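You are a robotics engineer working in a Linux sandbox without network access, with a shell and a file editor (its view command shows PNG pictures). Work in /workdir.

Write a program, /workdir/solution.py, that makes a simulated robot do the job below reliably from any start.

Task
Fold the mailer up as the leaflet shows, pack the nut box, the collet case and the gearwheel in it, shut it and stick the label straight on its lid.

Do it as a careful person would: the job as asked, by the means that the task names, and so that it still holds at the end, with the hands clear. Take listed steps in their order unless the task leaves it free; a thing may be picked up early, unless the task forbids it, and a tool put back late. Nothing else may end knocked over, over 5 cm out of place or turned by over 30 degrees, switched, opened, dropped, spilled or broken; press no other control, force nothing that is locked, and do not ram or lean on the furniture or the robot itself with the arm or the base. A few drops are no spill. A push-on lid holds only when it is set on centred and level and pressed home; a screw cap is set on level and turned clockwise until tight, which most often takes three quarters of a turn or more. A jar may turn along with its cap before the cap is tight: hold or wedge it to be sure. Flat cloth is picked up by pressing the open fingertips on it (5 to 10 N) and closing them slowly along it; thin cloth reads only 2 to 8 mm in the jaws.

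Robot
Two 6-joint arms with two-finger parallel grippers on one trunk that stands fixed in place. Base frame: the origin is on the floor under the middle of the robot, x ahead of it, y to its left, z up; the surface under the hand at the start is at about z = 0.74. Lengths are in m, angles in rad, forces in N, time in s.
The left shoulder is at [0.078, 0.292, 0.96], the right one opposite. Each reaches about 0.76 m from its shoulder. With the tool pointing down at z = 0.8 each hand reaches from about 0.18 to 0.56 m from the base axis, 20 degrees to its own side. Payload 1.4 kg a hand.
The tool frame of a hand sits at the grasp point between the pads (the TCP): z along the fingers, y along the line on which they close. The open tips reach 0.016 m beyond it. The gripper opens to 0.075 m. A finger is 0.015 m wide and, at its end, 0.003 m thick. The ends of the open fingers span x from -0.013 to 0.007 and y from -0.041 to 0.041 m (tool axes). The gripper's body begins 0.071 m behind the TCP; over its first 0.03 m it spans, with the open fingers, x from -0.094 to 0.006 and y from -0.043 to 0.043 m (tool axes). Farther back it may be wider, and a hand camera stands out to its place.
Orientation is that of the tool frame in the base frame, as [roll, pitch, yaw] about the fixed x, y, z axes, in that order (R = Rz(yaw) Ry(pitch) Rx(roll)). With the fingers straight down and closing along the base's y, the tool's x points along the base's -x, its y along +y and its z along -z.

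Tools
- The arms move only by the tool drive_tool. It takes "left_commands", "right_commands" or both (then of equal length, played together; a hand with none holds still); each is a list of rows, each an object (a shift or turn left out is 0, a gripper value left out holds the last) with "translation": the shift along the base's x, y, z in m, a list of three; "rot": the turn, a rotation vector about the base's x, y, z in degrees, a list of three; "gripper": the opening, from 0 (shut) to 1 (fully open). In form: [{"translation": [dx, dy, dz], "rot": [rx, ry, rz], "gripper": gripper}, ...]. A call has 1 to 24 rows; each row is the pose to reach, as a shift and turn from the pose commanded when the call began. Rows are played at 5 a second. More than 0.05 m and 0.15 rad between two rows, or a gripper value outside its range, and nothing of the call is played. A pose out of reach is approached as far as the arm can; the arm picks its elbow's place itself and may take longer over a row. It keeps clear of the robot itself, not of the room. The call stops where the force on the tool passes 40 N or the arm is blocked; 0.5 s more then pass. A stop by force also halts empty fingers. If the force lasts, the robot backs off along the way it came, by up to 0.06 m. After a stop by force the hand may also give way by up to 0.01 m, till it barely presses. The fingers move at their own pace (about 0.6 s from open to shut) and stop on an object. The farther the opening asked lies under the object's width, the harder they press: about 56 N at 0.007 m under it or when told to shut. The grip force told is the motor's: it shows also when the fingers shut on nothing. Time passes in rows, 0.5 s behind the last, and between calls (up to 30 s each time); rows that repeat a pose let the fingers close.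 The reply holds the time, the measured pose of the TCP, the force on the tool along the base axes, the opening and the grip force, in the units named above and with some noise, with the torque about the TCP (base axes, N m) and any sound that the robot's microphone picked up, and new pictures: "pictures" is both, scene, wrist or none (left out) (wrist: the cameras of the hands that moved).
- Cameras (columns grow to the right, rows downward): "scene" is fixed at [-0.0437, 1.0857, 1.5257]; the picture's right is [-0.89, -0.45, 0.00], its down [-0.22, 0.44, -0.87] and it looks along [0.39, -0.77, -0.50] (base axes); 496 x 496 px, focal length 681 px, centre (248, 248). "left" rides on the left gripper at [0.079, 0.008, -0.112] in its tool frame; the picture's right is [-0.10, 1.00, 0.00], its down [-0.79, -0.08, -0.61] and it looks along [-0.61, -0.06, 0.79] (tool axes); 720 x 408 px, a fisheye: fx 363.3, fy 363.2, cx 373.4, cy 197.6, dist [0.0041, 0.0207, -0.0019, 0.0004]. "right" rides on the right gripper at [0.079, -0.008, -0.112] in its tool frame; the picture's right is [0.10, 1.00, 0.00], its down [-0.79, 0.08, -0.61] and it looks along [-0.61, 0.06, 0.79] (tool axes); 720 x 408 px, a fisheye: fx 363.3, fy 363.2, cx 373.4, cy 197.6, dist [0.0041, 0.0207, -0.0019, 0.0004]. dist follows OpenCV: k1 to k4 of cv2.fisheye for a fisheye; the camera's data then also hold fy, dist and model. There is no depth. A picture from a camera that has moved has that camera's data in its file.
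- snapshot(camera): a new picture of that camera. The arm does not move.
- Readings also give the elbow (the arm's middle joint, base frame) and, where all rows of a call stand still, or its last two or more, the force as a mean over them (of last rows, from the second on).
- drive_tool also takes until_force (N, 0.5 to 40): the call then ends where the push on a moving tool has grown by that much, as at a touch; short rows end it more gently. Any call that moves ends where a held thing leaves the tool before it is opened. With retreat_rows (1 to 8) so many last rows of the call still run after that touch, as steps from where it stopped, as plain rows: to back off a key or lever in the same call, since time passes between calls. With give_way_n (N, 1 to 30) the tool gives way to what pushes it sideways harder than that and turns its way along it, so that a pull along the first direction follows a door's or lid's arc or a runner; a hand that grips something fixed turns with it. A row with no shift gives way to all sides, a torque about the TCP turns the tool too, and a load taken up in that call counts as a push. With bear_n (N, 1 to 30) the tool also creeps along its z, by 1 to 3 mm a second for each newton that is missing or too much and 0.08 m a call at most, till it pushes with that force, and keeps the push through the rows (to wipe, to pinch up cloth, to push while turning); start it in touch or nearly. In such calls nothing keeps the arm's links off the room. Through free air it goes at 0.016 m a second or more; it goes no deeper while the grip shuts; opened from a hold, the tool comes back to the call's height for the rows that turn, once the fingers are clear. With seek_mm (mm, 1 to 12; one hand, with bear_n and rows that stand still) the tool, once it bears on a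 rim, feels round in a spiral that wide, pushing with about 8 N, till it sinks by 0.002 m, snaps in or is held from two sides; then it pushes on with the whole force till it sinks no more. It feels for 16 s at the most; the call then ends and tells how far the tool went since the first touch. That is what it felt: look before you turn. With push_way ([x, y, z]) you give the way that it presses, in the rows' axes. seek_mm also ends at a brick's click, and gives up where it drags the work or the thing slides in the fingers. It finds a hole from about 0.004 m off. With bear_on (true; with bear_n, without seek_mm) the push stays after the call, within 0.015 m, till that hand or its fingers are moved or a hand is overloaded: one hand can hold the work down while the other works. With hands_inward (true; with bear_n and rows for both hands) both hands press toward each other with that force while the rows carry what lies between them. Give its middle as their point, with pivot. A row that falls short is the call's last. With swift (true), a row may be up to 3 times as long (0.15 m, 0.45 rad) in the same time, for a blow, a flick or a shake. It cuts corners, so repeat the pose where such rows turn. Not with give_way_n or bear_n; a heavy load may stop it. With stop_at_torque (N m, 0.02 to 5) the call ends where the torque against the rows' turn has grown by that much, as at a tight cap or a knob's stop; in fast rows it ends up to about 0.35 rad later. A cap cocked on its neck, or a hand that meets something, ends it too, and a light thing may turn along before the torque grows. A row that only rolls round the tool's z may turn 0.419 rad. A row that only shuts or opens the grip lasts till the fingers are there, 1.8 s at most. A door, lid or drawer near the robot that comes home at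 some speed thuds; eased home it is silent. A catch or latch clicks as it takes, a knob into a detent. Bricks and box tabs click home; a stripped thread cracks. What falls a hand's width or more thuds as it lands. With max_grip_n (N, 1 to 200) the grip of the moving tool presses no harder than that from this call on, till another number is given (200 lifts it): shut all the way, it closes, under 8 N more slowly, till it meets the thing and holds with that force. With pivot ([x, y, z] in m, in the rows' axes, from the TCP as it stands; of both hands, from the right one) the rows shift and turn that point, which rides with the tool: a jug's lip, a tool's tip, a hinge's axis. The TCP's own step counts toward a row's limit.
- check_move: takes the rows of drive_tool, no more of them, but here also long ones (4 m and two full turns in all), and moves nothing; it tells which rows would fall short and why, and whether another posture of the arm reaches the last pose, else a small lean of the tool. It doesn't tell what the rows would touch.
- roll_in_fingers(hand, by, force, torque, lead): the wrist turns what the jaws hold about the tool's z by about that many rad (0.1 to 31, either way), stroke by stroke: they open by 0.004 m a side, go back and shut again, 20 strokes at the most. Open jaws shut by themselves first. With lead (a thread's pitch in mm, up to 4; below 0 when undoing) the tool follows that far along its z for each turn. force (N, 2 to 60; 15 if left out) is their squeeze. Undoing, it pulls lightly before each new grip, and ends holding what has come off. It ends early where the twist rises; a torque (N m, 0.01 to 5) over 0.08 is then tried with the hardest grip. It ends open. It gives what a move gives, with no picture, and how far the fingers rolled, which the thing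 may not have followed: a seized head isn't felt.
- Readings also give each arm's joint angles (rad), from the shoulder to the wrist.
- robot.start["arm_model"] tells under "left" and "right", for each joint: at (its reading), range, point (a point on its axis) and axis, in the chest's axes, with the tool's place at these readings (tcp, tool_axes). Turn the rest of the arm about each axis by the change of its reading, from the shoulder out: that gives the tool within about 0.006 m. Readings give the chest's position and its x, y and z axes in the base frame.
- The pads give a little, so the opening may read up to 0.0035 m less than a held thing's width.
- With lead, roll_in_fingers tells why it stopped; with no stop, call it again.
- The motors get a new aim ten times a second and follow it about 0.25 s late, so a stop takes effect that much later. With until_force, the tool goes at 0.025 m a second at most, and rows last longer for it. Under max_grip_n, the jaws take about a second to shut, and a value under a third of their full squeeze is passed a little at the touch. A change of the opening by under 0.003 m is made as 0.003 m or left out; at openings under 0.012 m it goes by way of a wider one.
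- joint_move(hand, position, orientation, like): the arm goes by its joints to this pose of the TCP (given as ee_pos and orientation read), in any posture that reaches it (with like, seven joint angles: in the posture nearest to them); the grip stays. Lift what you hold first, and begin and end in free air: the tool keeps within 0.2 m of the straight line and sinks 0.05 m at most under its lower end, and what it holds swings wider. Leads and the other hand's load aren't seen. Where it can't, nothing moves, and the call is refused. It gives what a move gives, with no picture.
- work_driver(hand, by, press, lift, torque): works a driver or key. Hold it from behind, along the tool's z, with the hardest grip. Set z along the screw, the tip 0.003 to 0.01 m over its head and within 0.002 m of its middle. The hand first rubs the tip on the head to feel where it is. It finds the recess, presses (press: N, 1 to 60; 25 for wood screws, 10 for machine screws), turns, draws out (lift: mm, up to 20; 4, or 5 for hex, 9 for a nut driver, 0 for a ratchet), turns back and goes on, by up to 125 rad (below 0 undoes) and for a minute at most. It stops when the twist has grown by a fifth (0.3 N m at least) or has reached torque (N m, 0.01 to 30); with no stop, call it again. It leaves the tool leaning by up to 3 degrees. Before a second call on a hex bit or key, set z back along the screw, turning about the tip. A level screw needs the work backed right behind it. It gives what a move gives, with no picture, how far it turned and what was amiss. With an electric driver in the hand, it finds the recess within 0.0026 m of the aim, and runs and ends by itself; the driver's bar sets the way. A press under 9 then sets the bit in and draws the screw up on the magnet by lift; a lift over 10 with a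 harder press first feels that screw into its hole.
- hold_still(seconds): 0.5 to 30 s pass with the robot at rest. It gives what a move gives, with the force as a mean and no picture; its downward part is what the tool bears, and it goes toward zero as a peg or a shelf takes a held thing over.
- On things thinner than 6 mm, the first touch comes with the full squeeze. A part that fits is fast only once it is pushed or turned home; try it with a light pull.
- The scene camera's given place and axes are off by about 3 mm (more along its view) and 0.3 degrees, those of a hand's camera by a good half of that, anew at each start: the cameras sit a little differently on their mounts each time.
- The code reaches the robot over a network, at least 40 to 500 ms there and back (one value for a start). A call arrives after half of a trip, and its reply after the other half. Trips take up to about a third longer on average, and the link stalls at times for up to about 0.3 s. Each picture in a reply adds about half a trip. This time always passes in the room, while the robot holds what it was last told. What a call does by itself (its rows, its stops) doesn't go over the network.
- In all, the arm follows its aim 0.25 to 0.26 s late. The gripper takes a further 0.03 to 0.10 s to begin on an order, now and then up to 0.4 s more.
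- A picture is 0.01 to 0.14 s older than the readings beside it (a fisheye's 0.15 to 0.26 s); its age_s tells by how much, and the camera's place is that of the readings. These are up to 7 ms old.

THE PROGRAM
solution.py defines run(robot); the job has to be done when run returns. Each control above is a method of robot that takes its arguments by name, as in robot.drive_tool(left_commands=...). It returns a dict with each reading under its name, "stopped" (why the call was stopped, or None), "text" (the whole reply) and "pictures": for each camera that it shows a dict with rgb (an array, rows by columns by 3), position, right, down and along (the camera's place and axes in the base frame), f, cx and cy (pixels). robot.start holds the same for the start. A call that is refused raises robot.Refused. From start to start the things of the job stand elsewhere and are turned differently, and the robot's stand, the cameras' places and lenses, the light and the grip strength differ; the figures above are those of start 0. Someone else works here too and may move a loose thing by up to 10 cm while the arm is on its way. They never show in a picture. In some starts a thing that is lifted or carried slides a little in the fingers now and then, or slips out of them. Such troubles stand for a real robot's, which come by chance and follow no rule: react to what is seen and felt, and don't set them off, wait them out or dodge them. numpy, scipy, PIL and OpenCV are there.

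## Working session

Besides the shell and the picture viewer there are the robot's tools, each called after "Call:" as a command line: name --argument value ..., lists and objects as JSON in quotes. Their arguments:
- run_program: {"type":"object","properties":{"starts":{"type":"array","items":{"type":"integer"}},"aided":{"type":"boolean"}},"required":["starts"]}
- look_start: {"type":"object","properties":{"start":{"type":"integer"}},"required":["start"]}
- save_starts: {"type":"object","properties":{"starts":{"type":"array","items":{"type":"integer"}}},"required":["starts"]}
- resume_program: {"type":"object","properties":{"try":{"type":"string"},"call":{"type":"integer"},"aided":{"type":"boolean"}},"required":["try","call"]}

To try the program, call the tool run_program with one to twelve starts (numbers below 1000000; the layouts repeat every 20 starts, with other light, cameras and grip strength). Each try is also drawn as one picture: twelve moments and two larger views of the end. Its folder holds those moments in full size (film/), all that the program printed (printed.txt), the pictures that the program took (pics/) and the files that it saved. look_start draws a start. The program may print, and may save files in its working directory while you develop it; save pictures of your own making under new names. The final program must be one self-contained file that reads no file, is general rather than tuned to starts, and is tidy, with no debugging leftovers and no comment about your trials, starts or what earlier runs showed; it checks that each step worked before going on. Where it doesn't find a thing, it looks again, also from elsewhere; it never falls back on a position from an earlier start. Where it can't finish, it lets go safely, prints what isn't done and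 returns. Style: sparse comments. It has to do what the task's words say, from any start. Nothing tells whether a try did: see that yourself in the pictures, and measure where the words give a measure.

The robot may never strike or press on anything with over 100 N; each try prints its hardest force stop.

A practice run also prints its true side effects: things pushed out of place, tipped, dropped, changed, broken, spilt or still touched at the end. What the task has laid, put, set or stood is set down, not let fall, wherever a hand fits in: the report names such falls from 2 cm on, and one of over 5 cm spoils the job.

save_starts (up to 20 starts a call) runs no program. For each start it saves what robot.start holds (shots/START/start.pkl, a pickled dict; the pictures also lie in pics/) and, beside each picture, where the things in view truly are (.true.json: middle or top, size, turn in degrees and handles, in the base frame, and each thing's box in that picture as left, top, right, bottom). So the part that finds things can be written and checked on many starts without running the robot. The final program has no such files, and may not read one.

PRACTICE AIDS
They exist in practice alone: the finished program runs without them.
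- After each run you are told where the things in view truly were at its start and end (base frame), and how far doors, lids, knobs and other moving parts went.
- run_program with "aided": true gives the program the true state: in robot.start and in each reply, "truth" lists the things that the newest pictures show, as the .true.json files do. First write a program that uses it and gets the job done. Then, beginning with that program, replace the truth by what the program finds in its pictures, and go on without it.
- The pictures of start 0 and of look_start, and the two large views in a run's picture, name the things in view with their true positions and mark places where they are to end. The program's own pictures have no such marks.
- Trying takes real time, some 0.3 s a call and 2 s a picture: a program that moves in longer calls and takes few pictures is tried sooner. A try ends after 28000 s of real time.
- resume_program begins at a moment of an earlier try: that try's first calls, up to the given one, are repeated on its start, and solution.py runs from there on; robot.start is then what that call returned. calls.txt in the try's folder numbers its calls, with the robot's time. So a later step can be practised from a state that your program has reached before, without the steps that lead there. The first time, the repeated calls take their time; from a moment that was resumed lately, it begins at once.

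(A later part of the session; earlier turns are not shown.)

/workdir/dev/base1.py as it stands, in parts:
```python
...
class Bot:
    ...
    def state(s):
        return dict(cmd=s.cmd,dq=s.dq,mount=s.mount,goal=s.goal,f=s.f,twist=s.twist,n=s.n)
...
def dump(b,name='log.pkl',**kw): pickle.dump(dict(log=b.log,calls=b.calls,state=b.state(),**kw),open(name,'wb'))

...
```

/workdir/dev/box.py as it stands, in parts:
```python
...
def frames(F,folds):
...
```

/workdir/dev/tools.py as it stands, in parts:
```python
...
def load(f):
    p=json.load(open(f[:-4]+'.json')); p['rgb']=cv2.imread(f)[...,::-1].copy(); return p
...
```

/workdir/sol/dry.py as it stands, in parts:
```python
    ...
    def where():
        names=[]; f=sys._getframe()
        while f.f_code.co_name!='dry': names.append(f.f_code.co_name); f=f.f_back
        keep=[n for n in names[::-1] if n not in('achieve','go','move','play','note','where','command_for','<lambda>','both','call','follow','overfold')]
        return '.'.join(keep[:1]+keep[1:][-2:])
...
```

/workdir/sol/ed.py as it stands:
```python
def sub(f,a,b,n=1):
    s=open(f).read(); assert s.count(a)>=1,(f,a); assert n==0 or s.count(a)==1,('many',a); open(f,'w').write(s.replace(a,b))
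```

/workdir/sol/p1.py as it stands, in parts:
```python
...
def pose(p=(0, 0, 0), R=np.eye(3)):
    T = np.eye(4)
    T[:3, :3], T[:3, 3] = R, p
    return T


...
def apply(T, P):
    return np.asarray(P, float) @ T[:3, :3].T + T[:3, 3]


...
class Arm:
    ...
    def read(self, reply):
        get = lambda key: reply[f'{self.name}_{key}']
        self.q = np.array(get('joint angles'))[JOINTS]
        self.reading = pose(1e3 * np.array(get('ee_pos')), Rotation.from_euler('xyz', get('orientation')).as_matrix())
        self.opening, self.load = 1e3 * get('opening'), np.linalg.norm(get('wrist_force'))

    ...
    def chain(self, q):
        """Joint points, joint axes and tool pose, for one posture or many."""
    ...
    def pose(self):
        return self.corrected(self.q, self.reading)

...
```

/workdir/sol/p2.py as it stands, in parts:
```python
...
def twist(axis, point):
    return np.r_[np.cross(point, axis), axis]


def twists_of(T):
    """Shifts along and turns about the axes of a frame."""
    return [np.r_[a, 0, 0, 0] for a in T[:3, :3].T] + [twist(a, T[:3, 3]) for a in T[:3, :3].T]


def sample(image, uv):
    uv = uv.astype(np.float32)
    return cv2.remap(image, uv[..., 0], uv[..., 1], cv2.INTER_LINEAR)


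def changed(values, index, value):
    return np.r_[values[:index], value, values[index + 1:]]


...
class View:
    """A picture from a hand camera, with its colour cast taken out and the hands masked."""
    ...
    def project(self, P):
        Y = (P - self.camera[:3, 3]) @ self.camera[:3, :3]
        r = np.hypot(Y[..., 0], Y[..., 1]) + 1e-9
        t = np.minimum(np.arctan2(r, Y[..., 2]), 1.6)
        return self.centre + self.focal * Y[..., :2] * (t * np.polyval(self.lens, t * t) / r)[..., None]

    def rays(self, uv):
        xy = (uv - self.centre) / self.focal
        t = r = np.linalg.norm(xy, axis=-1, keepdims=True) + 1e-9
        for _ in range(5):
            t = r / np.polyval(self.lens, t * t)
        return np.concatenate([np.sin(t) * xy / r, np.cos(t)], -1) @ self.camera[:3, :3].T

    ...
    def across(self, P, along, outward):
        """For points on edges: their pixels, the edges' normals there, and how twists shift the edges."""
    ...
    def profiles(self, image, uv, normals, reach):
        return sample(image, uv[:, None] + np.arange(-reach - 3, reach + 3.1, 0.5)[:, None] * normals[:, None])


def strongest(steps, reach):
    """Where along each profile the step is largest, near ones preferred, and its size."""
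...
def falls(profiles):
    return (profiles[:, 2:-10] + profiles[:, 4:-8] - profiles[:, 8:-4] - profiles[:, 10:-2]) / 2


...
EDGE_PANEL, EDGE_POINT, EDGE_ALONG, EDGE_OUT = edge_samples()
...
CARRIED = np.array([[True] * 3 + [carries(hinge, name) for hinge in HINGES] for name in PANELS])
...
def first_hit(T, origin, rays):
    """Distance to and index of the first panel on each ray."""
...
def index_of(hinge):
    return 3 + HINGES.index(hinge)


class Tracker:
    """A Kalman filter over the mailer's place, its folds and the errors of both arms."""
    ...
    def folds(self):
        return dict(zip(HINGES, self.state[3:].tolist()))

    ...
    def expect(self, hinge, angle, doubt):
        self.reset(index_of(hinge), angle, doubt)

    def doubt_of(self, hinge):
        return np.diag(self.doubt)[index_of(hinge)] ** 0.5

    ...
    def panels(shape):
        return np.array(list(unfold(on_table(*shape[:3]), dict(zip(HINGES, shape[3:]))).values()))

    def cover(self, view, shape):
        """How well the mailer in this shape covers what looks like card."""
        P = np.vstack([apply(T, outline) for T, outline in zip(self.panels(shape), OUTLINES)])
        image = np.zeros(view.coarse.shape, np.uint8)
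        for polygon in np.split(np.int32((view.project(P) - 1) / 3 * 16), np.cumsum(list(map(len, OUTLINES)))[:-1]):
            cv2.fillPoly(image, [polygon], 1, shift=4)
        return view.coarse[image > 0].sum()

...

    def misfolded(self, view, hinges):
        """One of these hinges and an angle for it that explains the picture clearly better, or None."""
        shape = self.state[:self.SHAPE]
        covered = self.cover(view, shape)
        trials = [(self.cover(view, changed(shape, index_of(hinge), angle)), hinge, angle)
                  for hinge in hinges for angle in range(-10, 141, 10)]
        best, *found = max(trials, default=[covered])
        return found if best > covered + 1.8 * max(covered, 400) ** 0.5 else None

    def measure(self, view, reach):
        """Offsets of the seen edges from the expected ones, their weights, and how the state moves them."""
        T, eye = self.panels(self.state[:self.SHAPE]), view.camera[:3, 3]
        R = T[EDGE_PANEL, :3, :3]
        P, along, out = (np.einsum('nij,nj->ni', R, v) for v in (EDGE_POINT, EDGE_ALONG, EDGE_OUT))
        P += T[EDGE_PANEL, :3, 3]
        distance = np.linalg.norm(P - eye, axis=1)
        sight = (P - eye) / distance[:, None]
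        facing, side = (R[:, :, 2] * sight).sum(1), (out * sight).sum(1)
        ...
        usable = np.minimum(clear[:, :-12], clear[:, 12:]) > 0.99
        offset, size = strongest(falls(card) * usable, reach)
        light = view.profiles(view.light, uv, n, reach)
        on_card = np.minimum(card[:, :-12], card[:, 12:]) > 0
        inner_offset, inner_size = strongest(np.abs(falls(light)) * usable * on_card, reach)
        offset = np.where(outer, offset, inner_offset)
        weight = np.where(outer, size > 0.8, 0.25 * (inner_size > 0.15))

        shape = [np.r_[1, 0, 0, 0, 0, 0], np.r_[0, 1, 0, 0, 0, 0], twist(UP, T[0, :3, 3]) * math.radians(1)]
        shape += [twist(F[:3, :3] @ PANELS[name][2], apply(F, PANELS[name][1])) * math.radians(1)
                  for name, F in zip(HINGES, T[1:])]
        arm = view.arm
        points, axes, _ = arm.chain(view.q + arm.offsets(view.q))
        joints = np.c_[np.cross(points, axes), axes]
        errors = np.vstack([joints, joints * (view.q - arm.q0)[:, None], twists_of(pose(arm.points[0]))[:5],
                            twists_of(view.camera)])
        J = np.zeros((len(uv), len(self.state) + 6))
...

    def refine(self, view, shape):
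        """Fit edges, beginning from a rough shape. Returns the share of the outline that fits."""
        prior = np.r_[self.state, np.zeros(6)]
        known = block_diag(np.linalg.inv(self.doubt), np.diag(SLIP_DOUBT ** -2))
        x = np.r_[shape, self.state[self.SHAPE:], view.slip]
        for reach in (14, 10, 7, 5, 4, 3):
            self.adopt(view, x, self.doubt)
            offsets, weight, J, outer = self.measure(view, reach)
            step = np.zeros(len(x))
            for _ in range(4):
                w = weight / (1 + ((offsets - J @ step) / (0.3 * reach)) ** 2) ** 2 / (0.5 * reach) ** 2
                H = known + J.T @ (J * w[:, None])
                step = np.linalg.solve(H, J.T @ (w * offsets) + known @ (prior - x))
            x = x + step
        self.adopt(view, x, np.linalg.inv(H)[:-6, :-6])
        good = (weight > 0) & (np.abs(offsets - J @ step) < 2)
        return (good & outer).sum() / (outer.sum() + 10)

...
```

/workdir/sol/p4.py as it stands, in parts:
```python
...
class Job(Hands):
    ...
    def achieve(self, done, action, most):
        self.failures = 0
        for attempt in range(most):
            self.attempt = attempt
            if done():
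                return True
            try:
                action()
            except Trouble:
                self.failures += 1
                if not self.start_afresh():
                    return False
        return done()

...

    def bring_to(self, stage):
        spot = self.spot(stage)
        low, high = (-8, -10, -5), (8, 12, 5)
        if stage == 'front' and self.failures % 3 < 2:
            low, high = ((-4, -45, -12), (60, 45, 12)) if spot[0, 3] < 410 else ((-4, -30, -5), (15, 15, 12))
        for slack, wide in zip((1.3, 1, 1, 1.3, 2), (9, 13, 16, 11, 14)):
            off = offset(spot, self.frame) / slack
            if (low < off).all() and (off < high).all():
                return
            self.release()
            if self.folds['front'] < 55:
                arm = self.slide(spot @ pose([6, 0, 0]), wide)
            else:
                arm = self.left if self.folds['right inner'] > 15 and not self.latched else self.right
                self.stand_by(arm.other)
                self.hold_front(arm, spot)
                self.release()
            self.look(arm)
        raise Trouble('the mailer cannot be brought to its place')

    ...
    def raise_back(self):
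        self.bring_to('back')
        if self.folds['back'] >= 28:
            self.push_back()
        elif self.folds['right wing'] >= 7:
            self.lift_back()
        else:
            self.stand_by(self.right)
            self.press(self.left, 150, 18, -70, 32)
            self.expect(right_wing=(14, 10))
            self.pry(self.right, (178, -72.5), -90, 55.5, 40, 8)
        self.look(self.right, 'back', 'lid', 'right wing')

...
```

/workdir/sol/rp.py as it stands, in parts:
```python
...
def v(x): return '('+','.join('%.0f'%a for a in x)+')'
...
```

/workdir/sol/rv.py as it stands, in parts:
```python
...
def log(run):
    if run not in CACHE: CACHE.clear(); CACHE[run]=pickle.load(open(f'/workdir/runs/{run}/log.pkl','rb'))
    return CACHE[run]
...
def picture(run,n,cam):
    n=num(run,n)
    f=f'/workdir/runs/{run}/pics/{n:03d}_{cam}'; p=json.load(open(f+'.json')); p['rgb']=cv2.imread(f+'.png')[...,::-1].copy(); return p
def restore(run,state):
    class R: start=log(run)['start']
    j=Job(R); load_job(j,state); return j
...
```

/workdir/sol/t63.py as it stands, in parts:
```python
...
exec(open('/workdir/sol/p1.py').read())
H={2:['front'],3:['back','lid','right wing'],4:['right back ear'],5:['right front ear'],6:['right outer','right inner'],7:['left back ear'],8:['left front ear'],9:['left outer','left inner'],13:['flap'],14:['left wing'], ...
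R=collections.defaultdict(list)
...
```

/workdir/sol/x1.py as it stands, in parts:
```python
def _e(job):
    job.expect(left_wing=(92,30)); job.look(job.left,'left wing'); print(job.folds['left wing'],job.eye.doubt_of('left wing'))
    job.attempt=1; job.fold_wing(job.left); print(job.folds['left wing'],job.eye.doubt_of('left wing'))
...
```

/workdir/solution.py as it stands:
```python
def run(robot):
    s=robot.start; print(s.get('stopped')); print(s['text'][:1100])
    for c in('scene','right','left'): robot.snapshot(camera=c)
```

View /workdir/v/a.png

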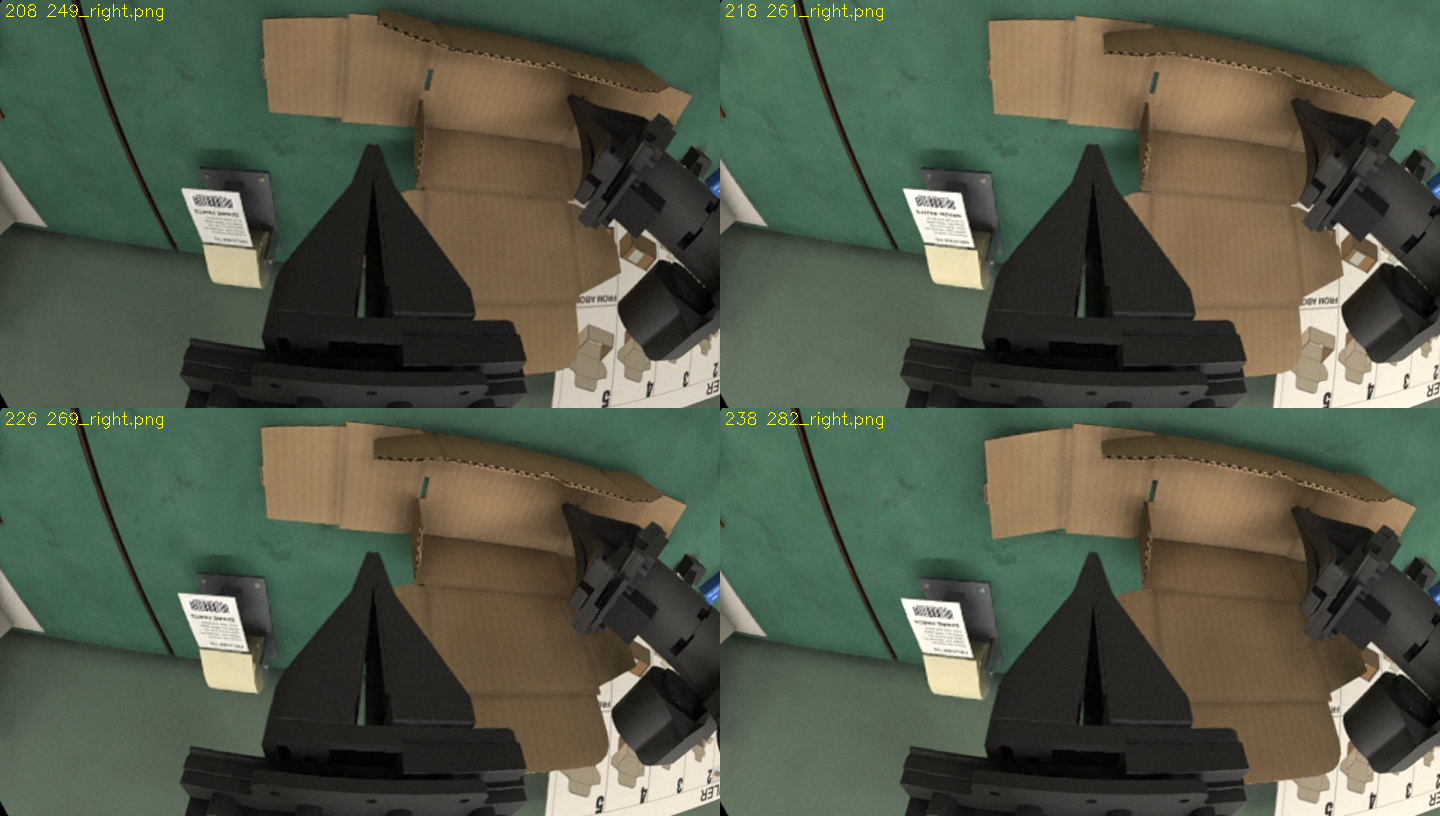

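```bash
cd /workdir/sol; export OMP_NUM_THREADS=1 OPENBLAS_NUM_THREADS=1; nproc; cat > ear1.py <<'E'
# false positives of the ear check: pretend that an unfolded ear has just been folded
import sys; A=sys.argv[1:]; sys.argv=sys.argv[:1]; __name__='x'; exec(open('rv.py').read())
from multiprocessing import Pool
def one(run):
    out=[]; L=log(run)
    for e in L['sees']:
        st=[a['step'] for a in L['acts'] if a['n']<e['n']]
        if not st or st[-1] not in(4,5,7,8) or e['arm']!=('right' if st[-1]<6 else 'left') or 'fold_ear' not in e['where'][0] or len(e['where'])>2: continue
        for wall in('front','back'):
            ear=f"{e['arm']} {wall} ear"
            if ear not in e['tf']: continue
            j=restore(run,e['before']); j.eye.expect(ear,80,28); v=View(getattr(j,e['arm']),picture(run,e['n'],e['arm'])); t=time.process_time(); ok=j.see(v)
            out.append((run,e['n'],ear,e['tf'][ear],j.folds[ear],j.eye.doubt_of(ear),ok,time.process_time()-t))
    return out
import __main__; __main__.one=one; one.__module__='__main__'
runs=[f.split('/')[3] for f in sorted(glob.glob(f'/workdir/runs/{A[0]}_*/log.pkl'))]
R=sum(Pool(4).map(one,runs),[])
for ear in sorted({r[2] for r in R}):
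    neg=[r for r in R if r[2]==ear and r[3]<45]; pos=[r for r in R if r[2]==ear and r[3]>=45]
    print(ear,'neg',len(neg),'accepted',sum(r[4]>=68 and r[5]<10 for r in neg),'off>15',sum(abs(r[4]-r[3])>15 for r in neg),'| pos',len(pos),'off>10',[(r[0],r[1],round(r[3]),round(r[4])) for r in pos if abs(r[4]-r[3])>10][:6])
print('cpu',np.mean([r[-1] for r in R]))
E
time python3 ear1.py '12[259]'
```

```text
1
left back ear neg 0 accepted 0 off>15 0 | pos 61 off>10 []
left front ear neg 34 accepted 34 off>15 34 | pos 26 off>10 []
right back ear neg 16 accepted 0 off>15 16 | pos 2 off>10 []
right front ear neg 27 accepted 11 off>15 27 | pos 14 off>10 []
cpu 0.2619465051722223
real	0m39.999s
user	0m52.496s
sys	0m0.409s
```

```bash
cd /workdir/sol; export OMP_NUM_THREADS=1 OPENBLAS_NUM_THREADS=1; cat > ear2.py <<'E'
# edge support curves of the ears
import sys; A=sys.argv[1:]; sys.argv=sys.argv[:1]; __name__='x'; exec(open('rv.py').read())
import inspect,textwrap
src=open('p2.py').read(); m=src[src.index('    def measure'):src.index('    def refine')]
m=m.replace("        shape = [np.r_[1, 0","        self.extra = EDGE_PANEL[seen], outer, size, inner_size, offset, usable[:, usable.shape[1] // 2]\n        return\n        shape = [np.r_[1, 0")
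exec(textwrap.dedent(m).replace('def measure','def measure2')); Tracker.measure2=measure2
ANG=np.arange(-28,125,4); R=[]
for run in [f.split('/')[3] for f in sorted(glob.glob(f'/workdir/runs/{A[0]}_*/log.pkl'))]:
    L=log(run)
    for e in L['sees']:
        st=[a['step'] for a in L['acts'] if a['n']<e['n']]
        if not st or st[-1] not in(4,5,7,8) or e['arm']!=('right' if st[-1]<6 else 'left') or 'fold_ear' not in e['where'][0] or len(e['where'])>2: continue
        for wall in('front','back'):
            ear=f"{e['arm']} {wall} ear"; true=e['tf'].get(ear,e['folds'][ear])
            j=restore(run,e['before']); j.eye.expect(ear,80,28); v=View(getattr(j,e['arm']),picture(run,e['n'],e['arm'])); j.see(v); got=j.folds[ear]; C=[]
            for a in ANG:
                j.eye.state[index_of(ear)]=a; j.eye.measure2(v,3); k=j.eye.extra[0]==list(PANELS).index(ear); C.append(np.array(j.eye.extra[1:],float)[:,k])
            R.append(dict(run=run,n=e['n'],ear=ear,true=true,known=ear in e['tf'],got=got,C=C))
pickle.dump(R,open('/workdir/ear2.pkl','wb'))
E
time python3 ear2.py '12[259]'; cat > ear3.py <<'E'
import pickle,numpy as np
R=pickle.load(open('/workdir/ear2.pkl','rb')); ANG=np.arange(-28,125,4)
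for cap,base in((0.15,0.5),(0.25,0.5),(0.35,0.5),(0.35,0.35),(0.5,0.4),(0.5,0.25)):
    line=''
    for ear in sorted({r['ear'] for r in R}):
        d={0:[],1:[]}
        for r in R:
            if r['ear']!=ear: continue
            s=np.array([((np.where(c[0]>0,np.minimum(c[1]/1.2,1),np.minimum(c[2]/cap,1)).clip(0)-base)*c[4]).sum() for c in r['C']])
            d[int(r['true']>45)].append(s[ANG<48].max()-s[ANG>=60].max())
        f=lambda v:'%d %.1f..%.1f'%(len(v),min(v),max(v)) if v else '-'
        line+=f' | {ear[0]}{ear.split()[1][0]} unf {f(d[0])} fold {f(d[1])}'
    print(cap,base,line)
E
python3 ear3.py
```

```text
0.15 0.5  | lb unf - fold 68 -22.6..-17.0 | lf unf 34 7.5..11.5 fold 34 -13.7..-9.1 | rb unf 21 -6.5..12.1 fold 68 -22.5..-15.1 | rf unf 55 -3.3..16.5 fold 34 -10.1..-1.6
0.25 0.5  | lb unf - fold 68 -22.1..-14.7 | lf unf 34 10.5..14.6 fold 34 -11.9..-5.4 | rb unf 21 -7.6..13.8 fold 68 -21.8..-16.4 | rf unf 55 -2.1..15.5 fold 34 -10.4..-3.2
0.35 0.5  | lb unf - fold 68 -20.5..-12.8 | lf unf 34 11.5..14.9 fold 34 -8.4..-1.3 | rb unf 21 -8.4..13.8 fold 68 -21.5..-13.1 | rf unf 55 -2.3..14.8 fold 34 -9.3..-2.6
0.35 0.35  | lb unf - fold 68 -23.8..-15.2 | lf unf 34 10.3..13.8 fold 34 -9.3..-2.5 | rb unf 21 -7.1..11.6 fold 68 -24.0..-16.2 | rf unf 55 -2.3..13.5 fold 34 -10.3..-2.6
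0.5 0.4  | lb unf - fold 68 -20.1..-11.5 | lf unf 34 11.2..14.6 fold 34 -4.8..2.1 | rb unf 21 -7.0..12.2 fold 68 -19.7..-11.3 | rf unf 55 -2.4..13.8 fold 34 -7.6..-1.1
0.5 0.25  | lb unf - fold 68 -23.4..-13.9 | lf unf 34 10.0..13.5 fold 34 -5.9..0.9 | rb unf 21 -6.6..9.9 fold 68 -22.3..-14.1 | rf unf 55 -2.4..12.8 fold 34 -8.7..-1.1
real	1m52.237s
user	1m51.716s
sys	0m0.198s
```

```bash
cd /workdir/sol; cat > ear3.py <<'E'
import pickle,numpy as np
R=pickle.load(open('/workdir/ear2.pkl','rb')); ANG=np.arange(-28,125,4); cap,base=0.25,0.5
for ear in sorted({r['ear'] for r in R}):
    d={0:[],1:[]}
    for r in R:
        if r['ear']!=ear: continue
        s=np.array([((np.where(c[0]>0,np.minimum(c[1]/1.2,1),np.minimum(c[2]/cap,1)).clip(0)-base)*c[4]).sum() for c in r['C']])
        d[int(r['true']>45)].append((s[ANG<48].max(),s[ANG>=60].max(),ANG[s.argmax()]-r['true']))
        if r['true']<45 and s[ANG<48].max()-s[ANG>=60].max()<3: print('  ',r['run'],r['n'],ear,r['known'],round(r['true']),round(r['got']),np.round(d[0][-1]))
    for k in d:
        if d[k]: print(ear,['unf','fold'][k],*[np.percentile(np.array(d[k])[:,i],[0,10,50,90,100]).round().astype(int) for i in range(3)])
E
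python3 ear3.py
```

```text
left back ear fold [-6 -6 -6 -6 -6] [ 9 11 14 16 16] [-5 -2  1  3  6]
left front ear unf [ 9  9 10 11 11] [-4 -3 -2 -2 -1] [-3 -2  1  3  4]
left front ear fold [-1 -1 -1  0  1] [ 4  5  6 10 12] [-6 -4 -2  0  1]
   129_start97 267 right back ear True -6 80 [-11.  -5. 130.]
   129_start97 271 right back ear True -6 80 [-6.  2. 86.]
   129_start97 312 right back ear True -4 80 [-8. -6. 72.]
   129_start97 316 right back ear True -4 80 [ -7.  -1. 128.]
   129_start97 357 right back ear True -3 80 [-10.  -6. 115.]
   129_start97 361 right back ear True -3 80 [-7.  0. 79.]
   129_start97 402 right back ear True -3 80 [ -9.  -6. 115.]
   129_start97 406 right back ear True -3 80 [-7.  0. 83.]
right back ear unf [-11 -11  -7   4   6] [-16 -16  -9   0   2] [-17 -17   0 115 130]
right back ear fold [-6 -6 -5 -3 -1] [11 13 15 16 16] [-2 -2 -1  1  4]
   129_start97 267 right front ear True -3 80 [-10.  -9.  71.]
   129_start97 269 right front ear True -3 80 [-16. -16. -25.]
   129_start97 271 right front ear True -3 80 [-8. -8.  7.]
   129_start97 312 right front ear True -3 80 [-13. -10.  75.]
   129_start97 316 right front ear True -5 80 [-7. -9. 41.]
   129_start97 357 right front ear True -2 80 [-16. -16.  58.]
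   129_start97 359 right front ear True -2 80 [-16. -16. -26.]
   129_start97 361 right front ear True -3 80 [-6. -7. -5.]
   129_start97 402 right front ear True -3 80 [-16. -14.  67.]
   129_start97 404 right front ear True -3 80 [-15. -16. -25.]
   129_start97 406 right front ear True -3 80 [-7. -7. 75.]
right front ear unf [-16 -13   8   9  10] [-16 -16  -4  -2  -1] [-26  -3   1  40  75]
right front ear fold [0 1 1 2 5] [ 8 10 11 11 12] [-3 -2  0  2  2]
```

```bash
cd /workdir/sol; export OMP_NUM_THREADS=1 OPENBLAS_NUM_THREADS=1; mkdir -p old/f; cp p?.py old/f/; python3 - <<'E'
from ed import sub
s=open('p2.py').read()
a=s.index('    def misfolded'); b=s.index('    def refine')
new='''    def edges(self, view, T, reach, panels=slice(None)):
        """The edges that should show, for these panel frames.

        Gives their panels, how twists shift them, how far off they are found, how sharp they are (1 is just enough),
        which of them belong to the outline, and which of them count.
        """
        chosen, eye = np.isin(EDGE_PANEL, np.arange(len(T))[panels]), view.camera[:3, 3]
        panel = EDGE_PANEL[chosen]
        R = T[panel, :3, :3]
        P, along, out = (np.einsum('nij,nj->ni', R, v[chosen]) for v in (EDGE_POINT, EDGE_ALONG, EDGE_OUT))
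        P += T[panel, :3, 3]
        distance = np.linalg.norm(P - eye, axis=1)
        sight = (P - eye) / distance[:, None]
        facing, side = (R[:, :, 2] * sight).sum(1), (out * sight).sum(1)
        uv, n, _ = view.across(P, along, out)
        seen = (sample(view.clear, uv[None])[0] > 0.99) & (first_hit(T, eye, sight)[0] > distance - 6)
        rim = P - (np.sign(facing) * np.clip(side / 0.05, -1, 1))[:, None] * R[:, :, 2] * CARD / 2
        behind, which = first_hit(T, eye, view.rays(view.project(rim) + 3 * n))
        outer = np.isinf(behind)
        seen &= outer | (behind > distance + 8) | (np.abs((T[which, :3, 2] * R[:, :, 2]).sum(1)) < 0.8)
        seen &= np.abs((along * sight).sum(1)) < 0.95
        outer = outer[seen]
        if not seen.any():
            return panel[seen], np.zeros((0, 6)), np.zeros(0), np.zeros(0), outer, outer
        uv, n, rows = view.across(np.where(outer[:, None], rim[seen], P[seen]), along[seen], out[seen])

        card, clear, light = (view.profiles(image, uv, n, reach) for image in (view.card, view.clear, view.light))
        usable = np.minimum(clear[:, :-12], clear[:, 12:]) > 0.99
        on_card = np.minimum(card[:, :-12], card[:, 12:]) > 0
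        steps = np.where(outer[:, None], falls(card) / 0.8, np.abs(falls(light)) * on_card / 0.15)
        offsets, sharp = strongest(steps * usable, reach)
        counts = usable[:, usable.shape[1] // 2] & ((sharp > 1) | (light[:, -4] > -0.55) | ~outer)
        return panel[seen], rows, offsets, sharp, outer, counts

    def support(self, view, shape, hinge):
        """How well the edges that this hinge carries show in the picture."""
        *_, sharp, _, counts = self.edges(view, self.panels(shape), 3, CARRIED[:, index_of(hinge)])
        return (np.clip(sharp[counts] / 1.6, 0, 1) - 0.5).sum()

    def misfolded(self, view, hinges):
        """One of these hinges and an angle for it that clearly explains the covered area better, or None."""
        shape = self.state[:self.SHAPE]
        covered = self.cover(view, shape)
        trials = [(self.cover(view, changed(shape, index_of(hinge), angle)), hinge, angle)
                  for hinge in hinges for angle in range(-10, 141, 10)]
        best, *found = max(trials, default=[covered])
        return found if best > covered + 1.8 * max(covered, 400) ** 0.5 else None

    def measure(self, view, reach):
        """Offsets of the seen edges from the expected ones, their weights, and how the state moves them."""
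        T, arm = self.panels(self.state[:self.SHAPE]), view.arm
        panel, rows, offsets, sharp, outer, counts = self.edges(view, T, reach)
        shape = [np.r_[1, 0, 0, 0, 0, 0], np.r_[0, 1, 0, 0, 0, 0], twist(UP, T[0, :3, 3]) * math.radians(1)]
        shape += [twist(F[:3, :3] @ PANELS[name][2], apply(F, PANELS[name][1])) * math.radians(1)
                  for name, F in zip(HINGES, T[1:])]
        points, axes, _ = arm.chain(view.q + arm.offsets(view.q))
        joints = np.c_[np.cross(points, axes), axes]
        errors = np.vstack([joints, joints * (view.q - arm.q0)[:, None], twists_of(pose(arm.points[0]))[:5],
                            twists_of(view.camera)])
        J = np.zeros((len(rows), len(self.state) + 6))
        J[:, :self.SHAPE] = rows @ np.transpose(shape) * CARRIED[panel]
        J[:, self.slots[arm]] = -rows @ errors.T
        J[:, -6:] = -rows @ errors[-6:].T
        return offsets, (sharp > 1) * np.where(outer, 1, 0.25), J, outer & counts

'''
open('p2.py','w').write(s[:a]+new+s[b:])
E
cat > sup1.py <<'E'
# support curves for the watched hinges in all logged looks; also with a pretended action
import sys; A=sys.argv[1:]; sys.argv=sys.argv[:1]; __name__='x'; exec(open('rv.py').read())
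ANG=np.arange(-24,137,4); R=[]
W={2:['front'],3:['back','lid','right wing'],4:['right back ear'],5:['right front ear'],7:['left back ear'],8:['left front ear'],6:['right outer','right inner','right front ear','right back ear'],9:['left outer','left inner','left front ear','left back ear'],13:['flap','lid'],14:['left wing','lid'],15:['right wing','lid'],16:['lid'],17:['lid'],18:['lid']}
for run in [f.split('/')[3] for f in sorted(glob.glob(f'/workdir/runs/{A[0]}_*/log.pkl'))]:
    L=log(run)
    for e in L['sees']:
        st=[a['step'] for a in L['acts'] if a['n']<e['n']]
        if not st or st[-1] not in W or e['flat'] or 'start_afresh' in e['where'][0] or 'bring_to' in ''.join(e['where']): continue
        j=restore(run,e['before']); v=View(getattr(j,e['arm']),picture(run,e['n'],e['arm']))
        if not j.see(v): continue
        shape=j.eye.state[:j.eye.SHAPE]; same=max(abs(j.folds[h]-e['folds'][h]) for h in HINGES)
        for h in W[st[-1]]:
            if h in j.latched: continue
            t=time.process_time(); C=[j.eye.support(v,changed(shape,index_of(h),a),h) for a in ANG]
            R.append(dict(run=run,n=e['n'],step=st[-1],h=h,true=e['tf'].get(h),got=j.folds[h],C=np.array(C),now=j.eye.support(v,shape,h),cpu=time.process_time()-t,same=same))
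pickle.dump(R,open(f'/workdir/sup_{A[0]}.pkl','wb'))
E
time python3 sup1.py 129; cat > sup2.py <<'E'
import pickle,numpy as np,glob,collections
R=sum((pickle.load(open(f,'rb')) for f in glob.glob('/workdir/sup_*.pkl')),[]); ANG=np.arange(-24,137,4)
print(len(R),'cpu',np.mean([r['cpu'] for r in R]).round(2),'same',np.percentile([r['same'] for r in R],[50,90,99]).round(2))
G=collections.defaultdict(list)
for r in R:
    far=np.abs(ANG-r['got'])>20; k=np.where(far,r['C'],-99).argmax(); r['alt'],r['best']=ANG[k],r['C'][k]; r['near']=max(r['now'],r['C'][~far].max(initial=-99))
    bad=r['true'] is not None and abs(r['true']-r['got'])>15
    if not bad: G[r['step'],r['h']].append(r['best']-r['near'])
    if (bad or r['best']>max(r['near']+2,2)) and r['run']!='129_start97': print(r['run'],r['n'],r['h'],'true',r['true'] and round(r['true']),'got %.0f %.0f alt %d %.0f'%(r['got'],r['near'],r['alt'],r['best']))
print('; '.join(f'{k[0]} {k[1]} {len(v)} {np.median(v):.0f} {max(v):.0f}' for k,v in sorted(G.items())))
E
python3 sup2.py | tail -30
```

```text
1194 cpu 0.04 same [0. 0. 0.]
129_start80 299 right back ear true None got 85 0 alt -4 2
129_start80 428 left front ear true None got 83 8 alt 112 10
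129_start80 428 left back ear true None got 87 0 alt -4 2
129_start82 344 right back ear true None got 84 0 alt -8 3
129_start84 463 left front ear true None got 81 6 alt 112 9
129_start85 307 right back ear true None got 88 0 alt -4 2
129_start86 299 right back ear true None got 84 0 alt -4 3
129_start86 427 left front ear true None got 84 8 alt 112 10
129_start90 474 left front ear true None got 82 8 alt 112 11
129_start93 294 right back ear true None got 84 0 alt 116 2
129_start93 436 left front ear true None got 85 8 alt 112 10
129_start94 111 front true 9 got 28 10 alt 4 3
129_start94 113 front true 9 got 26 16 alt 4 9
129_start94 352 right back ear true None got 84 0 alt 0 2
129_start94 476 left front ear true None got 86 8 alt 112 10
129_start99 430 left front ear true None got 83 7 alt 116 10
129_start99 430 left back ear true None got 88 0 alt 4 3
2 front 27 -42 -20; 3 back 57 -38 -12; 3 lid 57 -22 -1; 3 right wing 57 -2 0; 4 right back ear 11 -13 -11; 5 right front ear 11 -10 -9; 6 right back ear 111 -11 3; 6 right front ear 111 -9 1; 6 right inner 100 -15 -0; 6 right outer 100 -37 -10; 7 left back ear 11 -12 -11; 8 left front ear 11 -7 -6; 9 left back ear 88 -9 3; 9 left front ear 88 -8 3; 9 left inner 77 -15 -1; 9 left outer 77 -37 -12; 13 flap 22 -8 0; 13 lid 22 -22 -3; 14 left wing 22 -6 -0; 14 lid 22 -33 -21; 15 lid 22 -51 -29; 15 right wing 22 -5 0; 16 lid 22 -26 -13; 17 lid 22 -44 -30; 18 lid 22 -20 -11
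real	2m20.815s
user	2m18.196s
sys	0m0.372s
```

```bash
cd /workdir; cp sol/old/final_a.py solution.py; wc -l solution.py sol/p?.py; cat sol/mk; for i in 1 2 3 4; do diff -q sol/p$i.py sol/old/f/p$i.py; done
```

```text
  2083 solution.py
   444 sol/p1.py
   466 sol/p2.py
   317 sol/p3.py
   868 sol/p4.py
  4178 total
#!/usr/bin/env python3
# mk [final] | mk KEY=VALUE ... [cp=RUN:N]
import sys,pickle,base64,glob,py_compile
src=''.join(open(f'/workdir/sol/p{i}.py').read() for i in(1,2,3,4)); O=dict(TMAX='4000',LAST='99',FIX='12',SCENE='1',FILM='()',CP='None'); extra=''
if sys.argv[1:]!=['final']:
    for a in sys.argv[1:]:
        k,v=a.split('=',1)
        if k=='cp':
            C=[]
            for w in v.split(','):
                r,n=w.split(':'); r=r if 'start' in r else r.replace('_','_start'); L=pickle.load(open(glob.glob(f'/workdir/runs/{r}/log.pkl')[0],'rb')); e=[e for e in L['acts']+([dict(cp=L['last'],n=L['calls'][-1]['n'],t=L['calls'][-1]['t'],step=L['acts'][-1]['step'],what='end')] if 'last' in L else []) if e['n']<=int(n)][-1]
                C.append(dict(start=L['start'],cp=e['cp'],n=e['n'],step=e['step'],t=e['t'],run=r)); print('resume',r,'at call',e['n'],e['what'])
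            O['CP']='pickle.loads(__import__("zlib").decompress(__import__("base64").b64decode(%r)))'%base64.b64encode(__import__('zlib').compress(pickle.dumps(C)))
        elif k=='x': extra=open(v).read()
        else: O[k]=v
    src+=open('/workdir/sol/wrap.py').read()+''.join(f'{k}={v}\n' for k,v in O.items())+extra
open('/workdir/solution.py','w').write(src); py_compile.compile('/workdir/solution.py',doraise=True)
Files sol/p2.py and sol/old/f/p2.py differ
```

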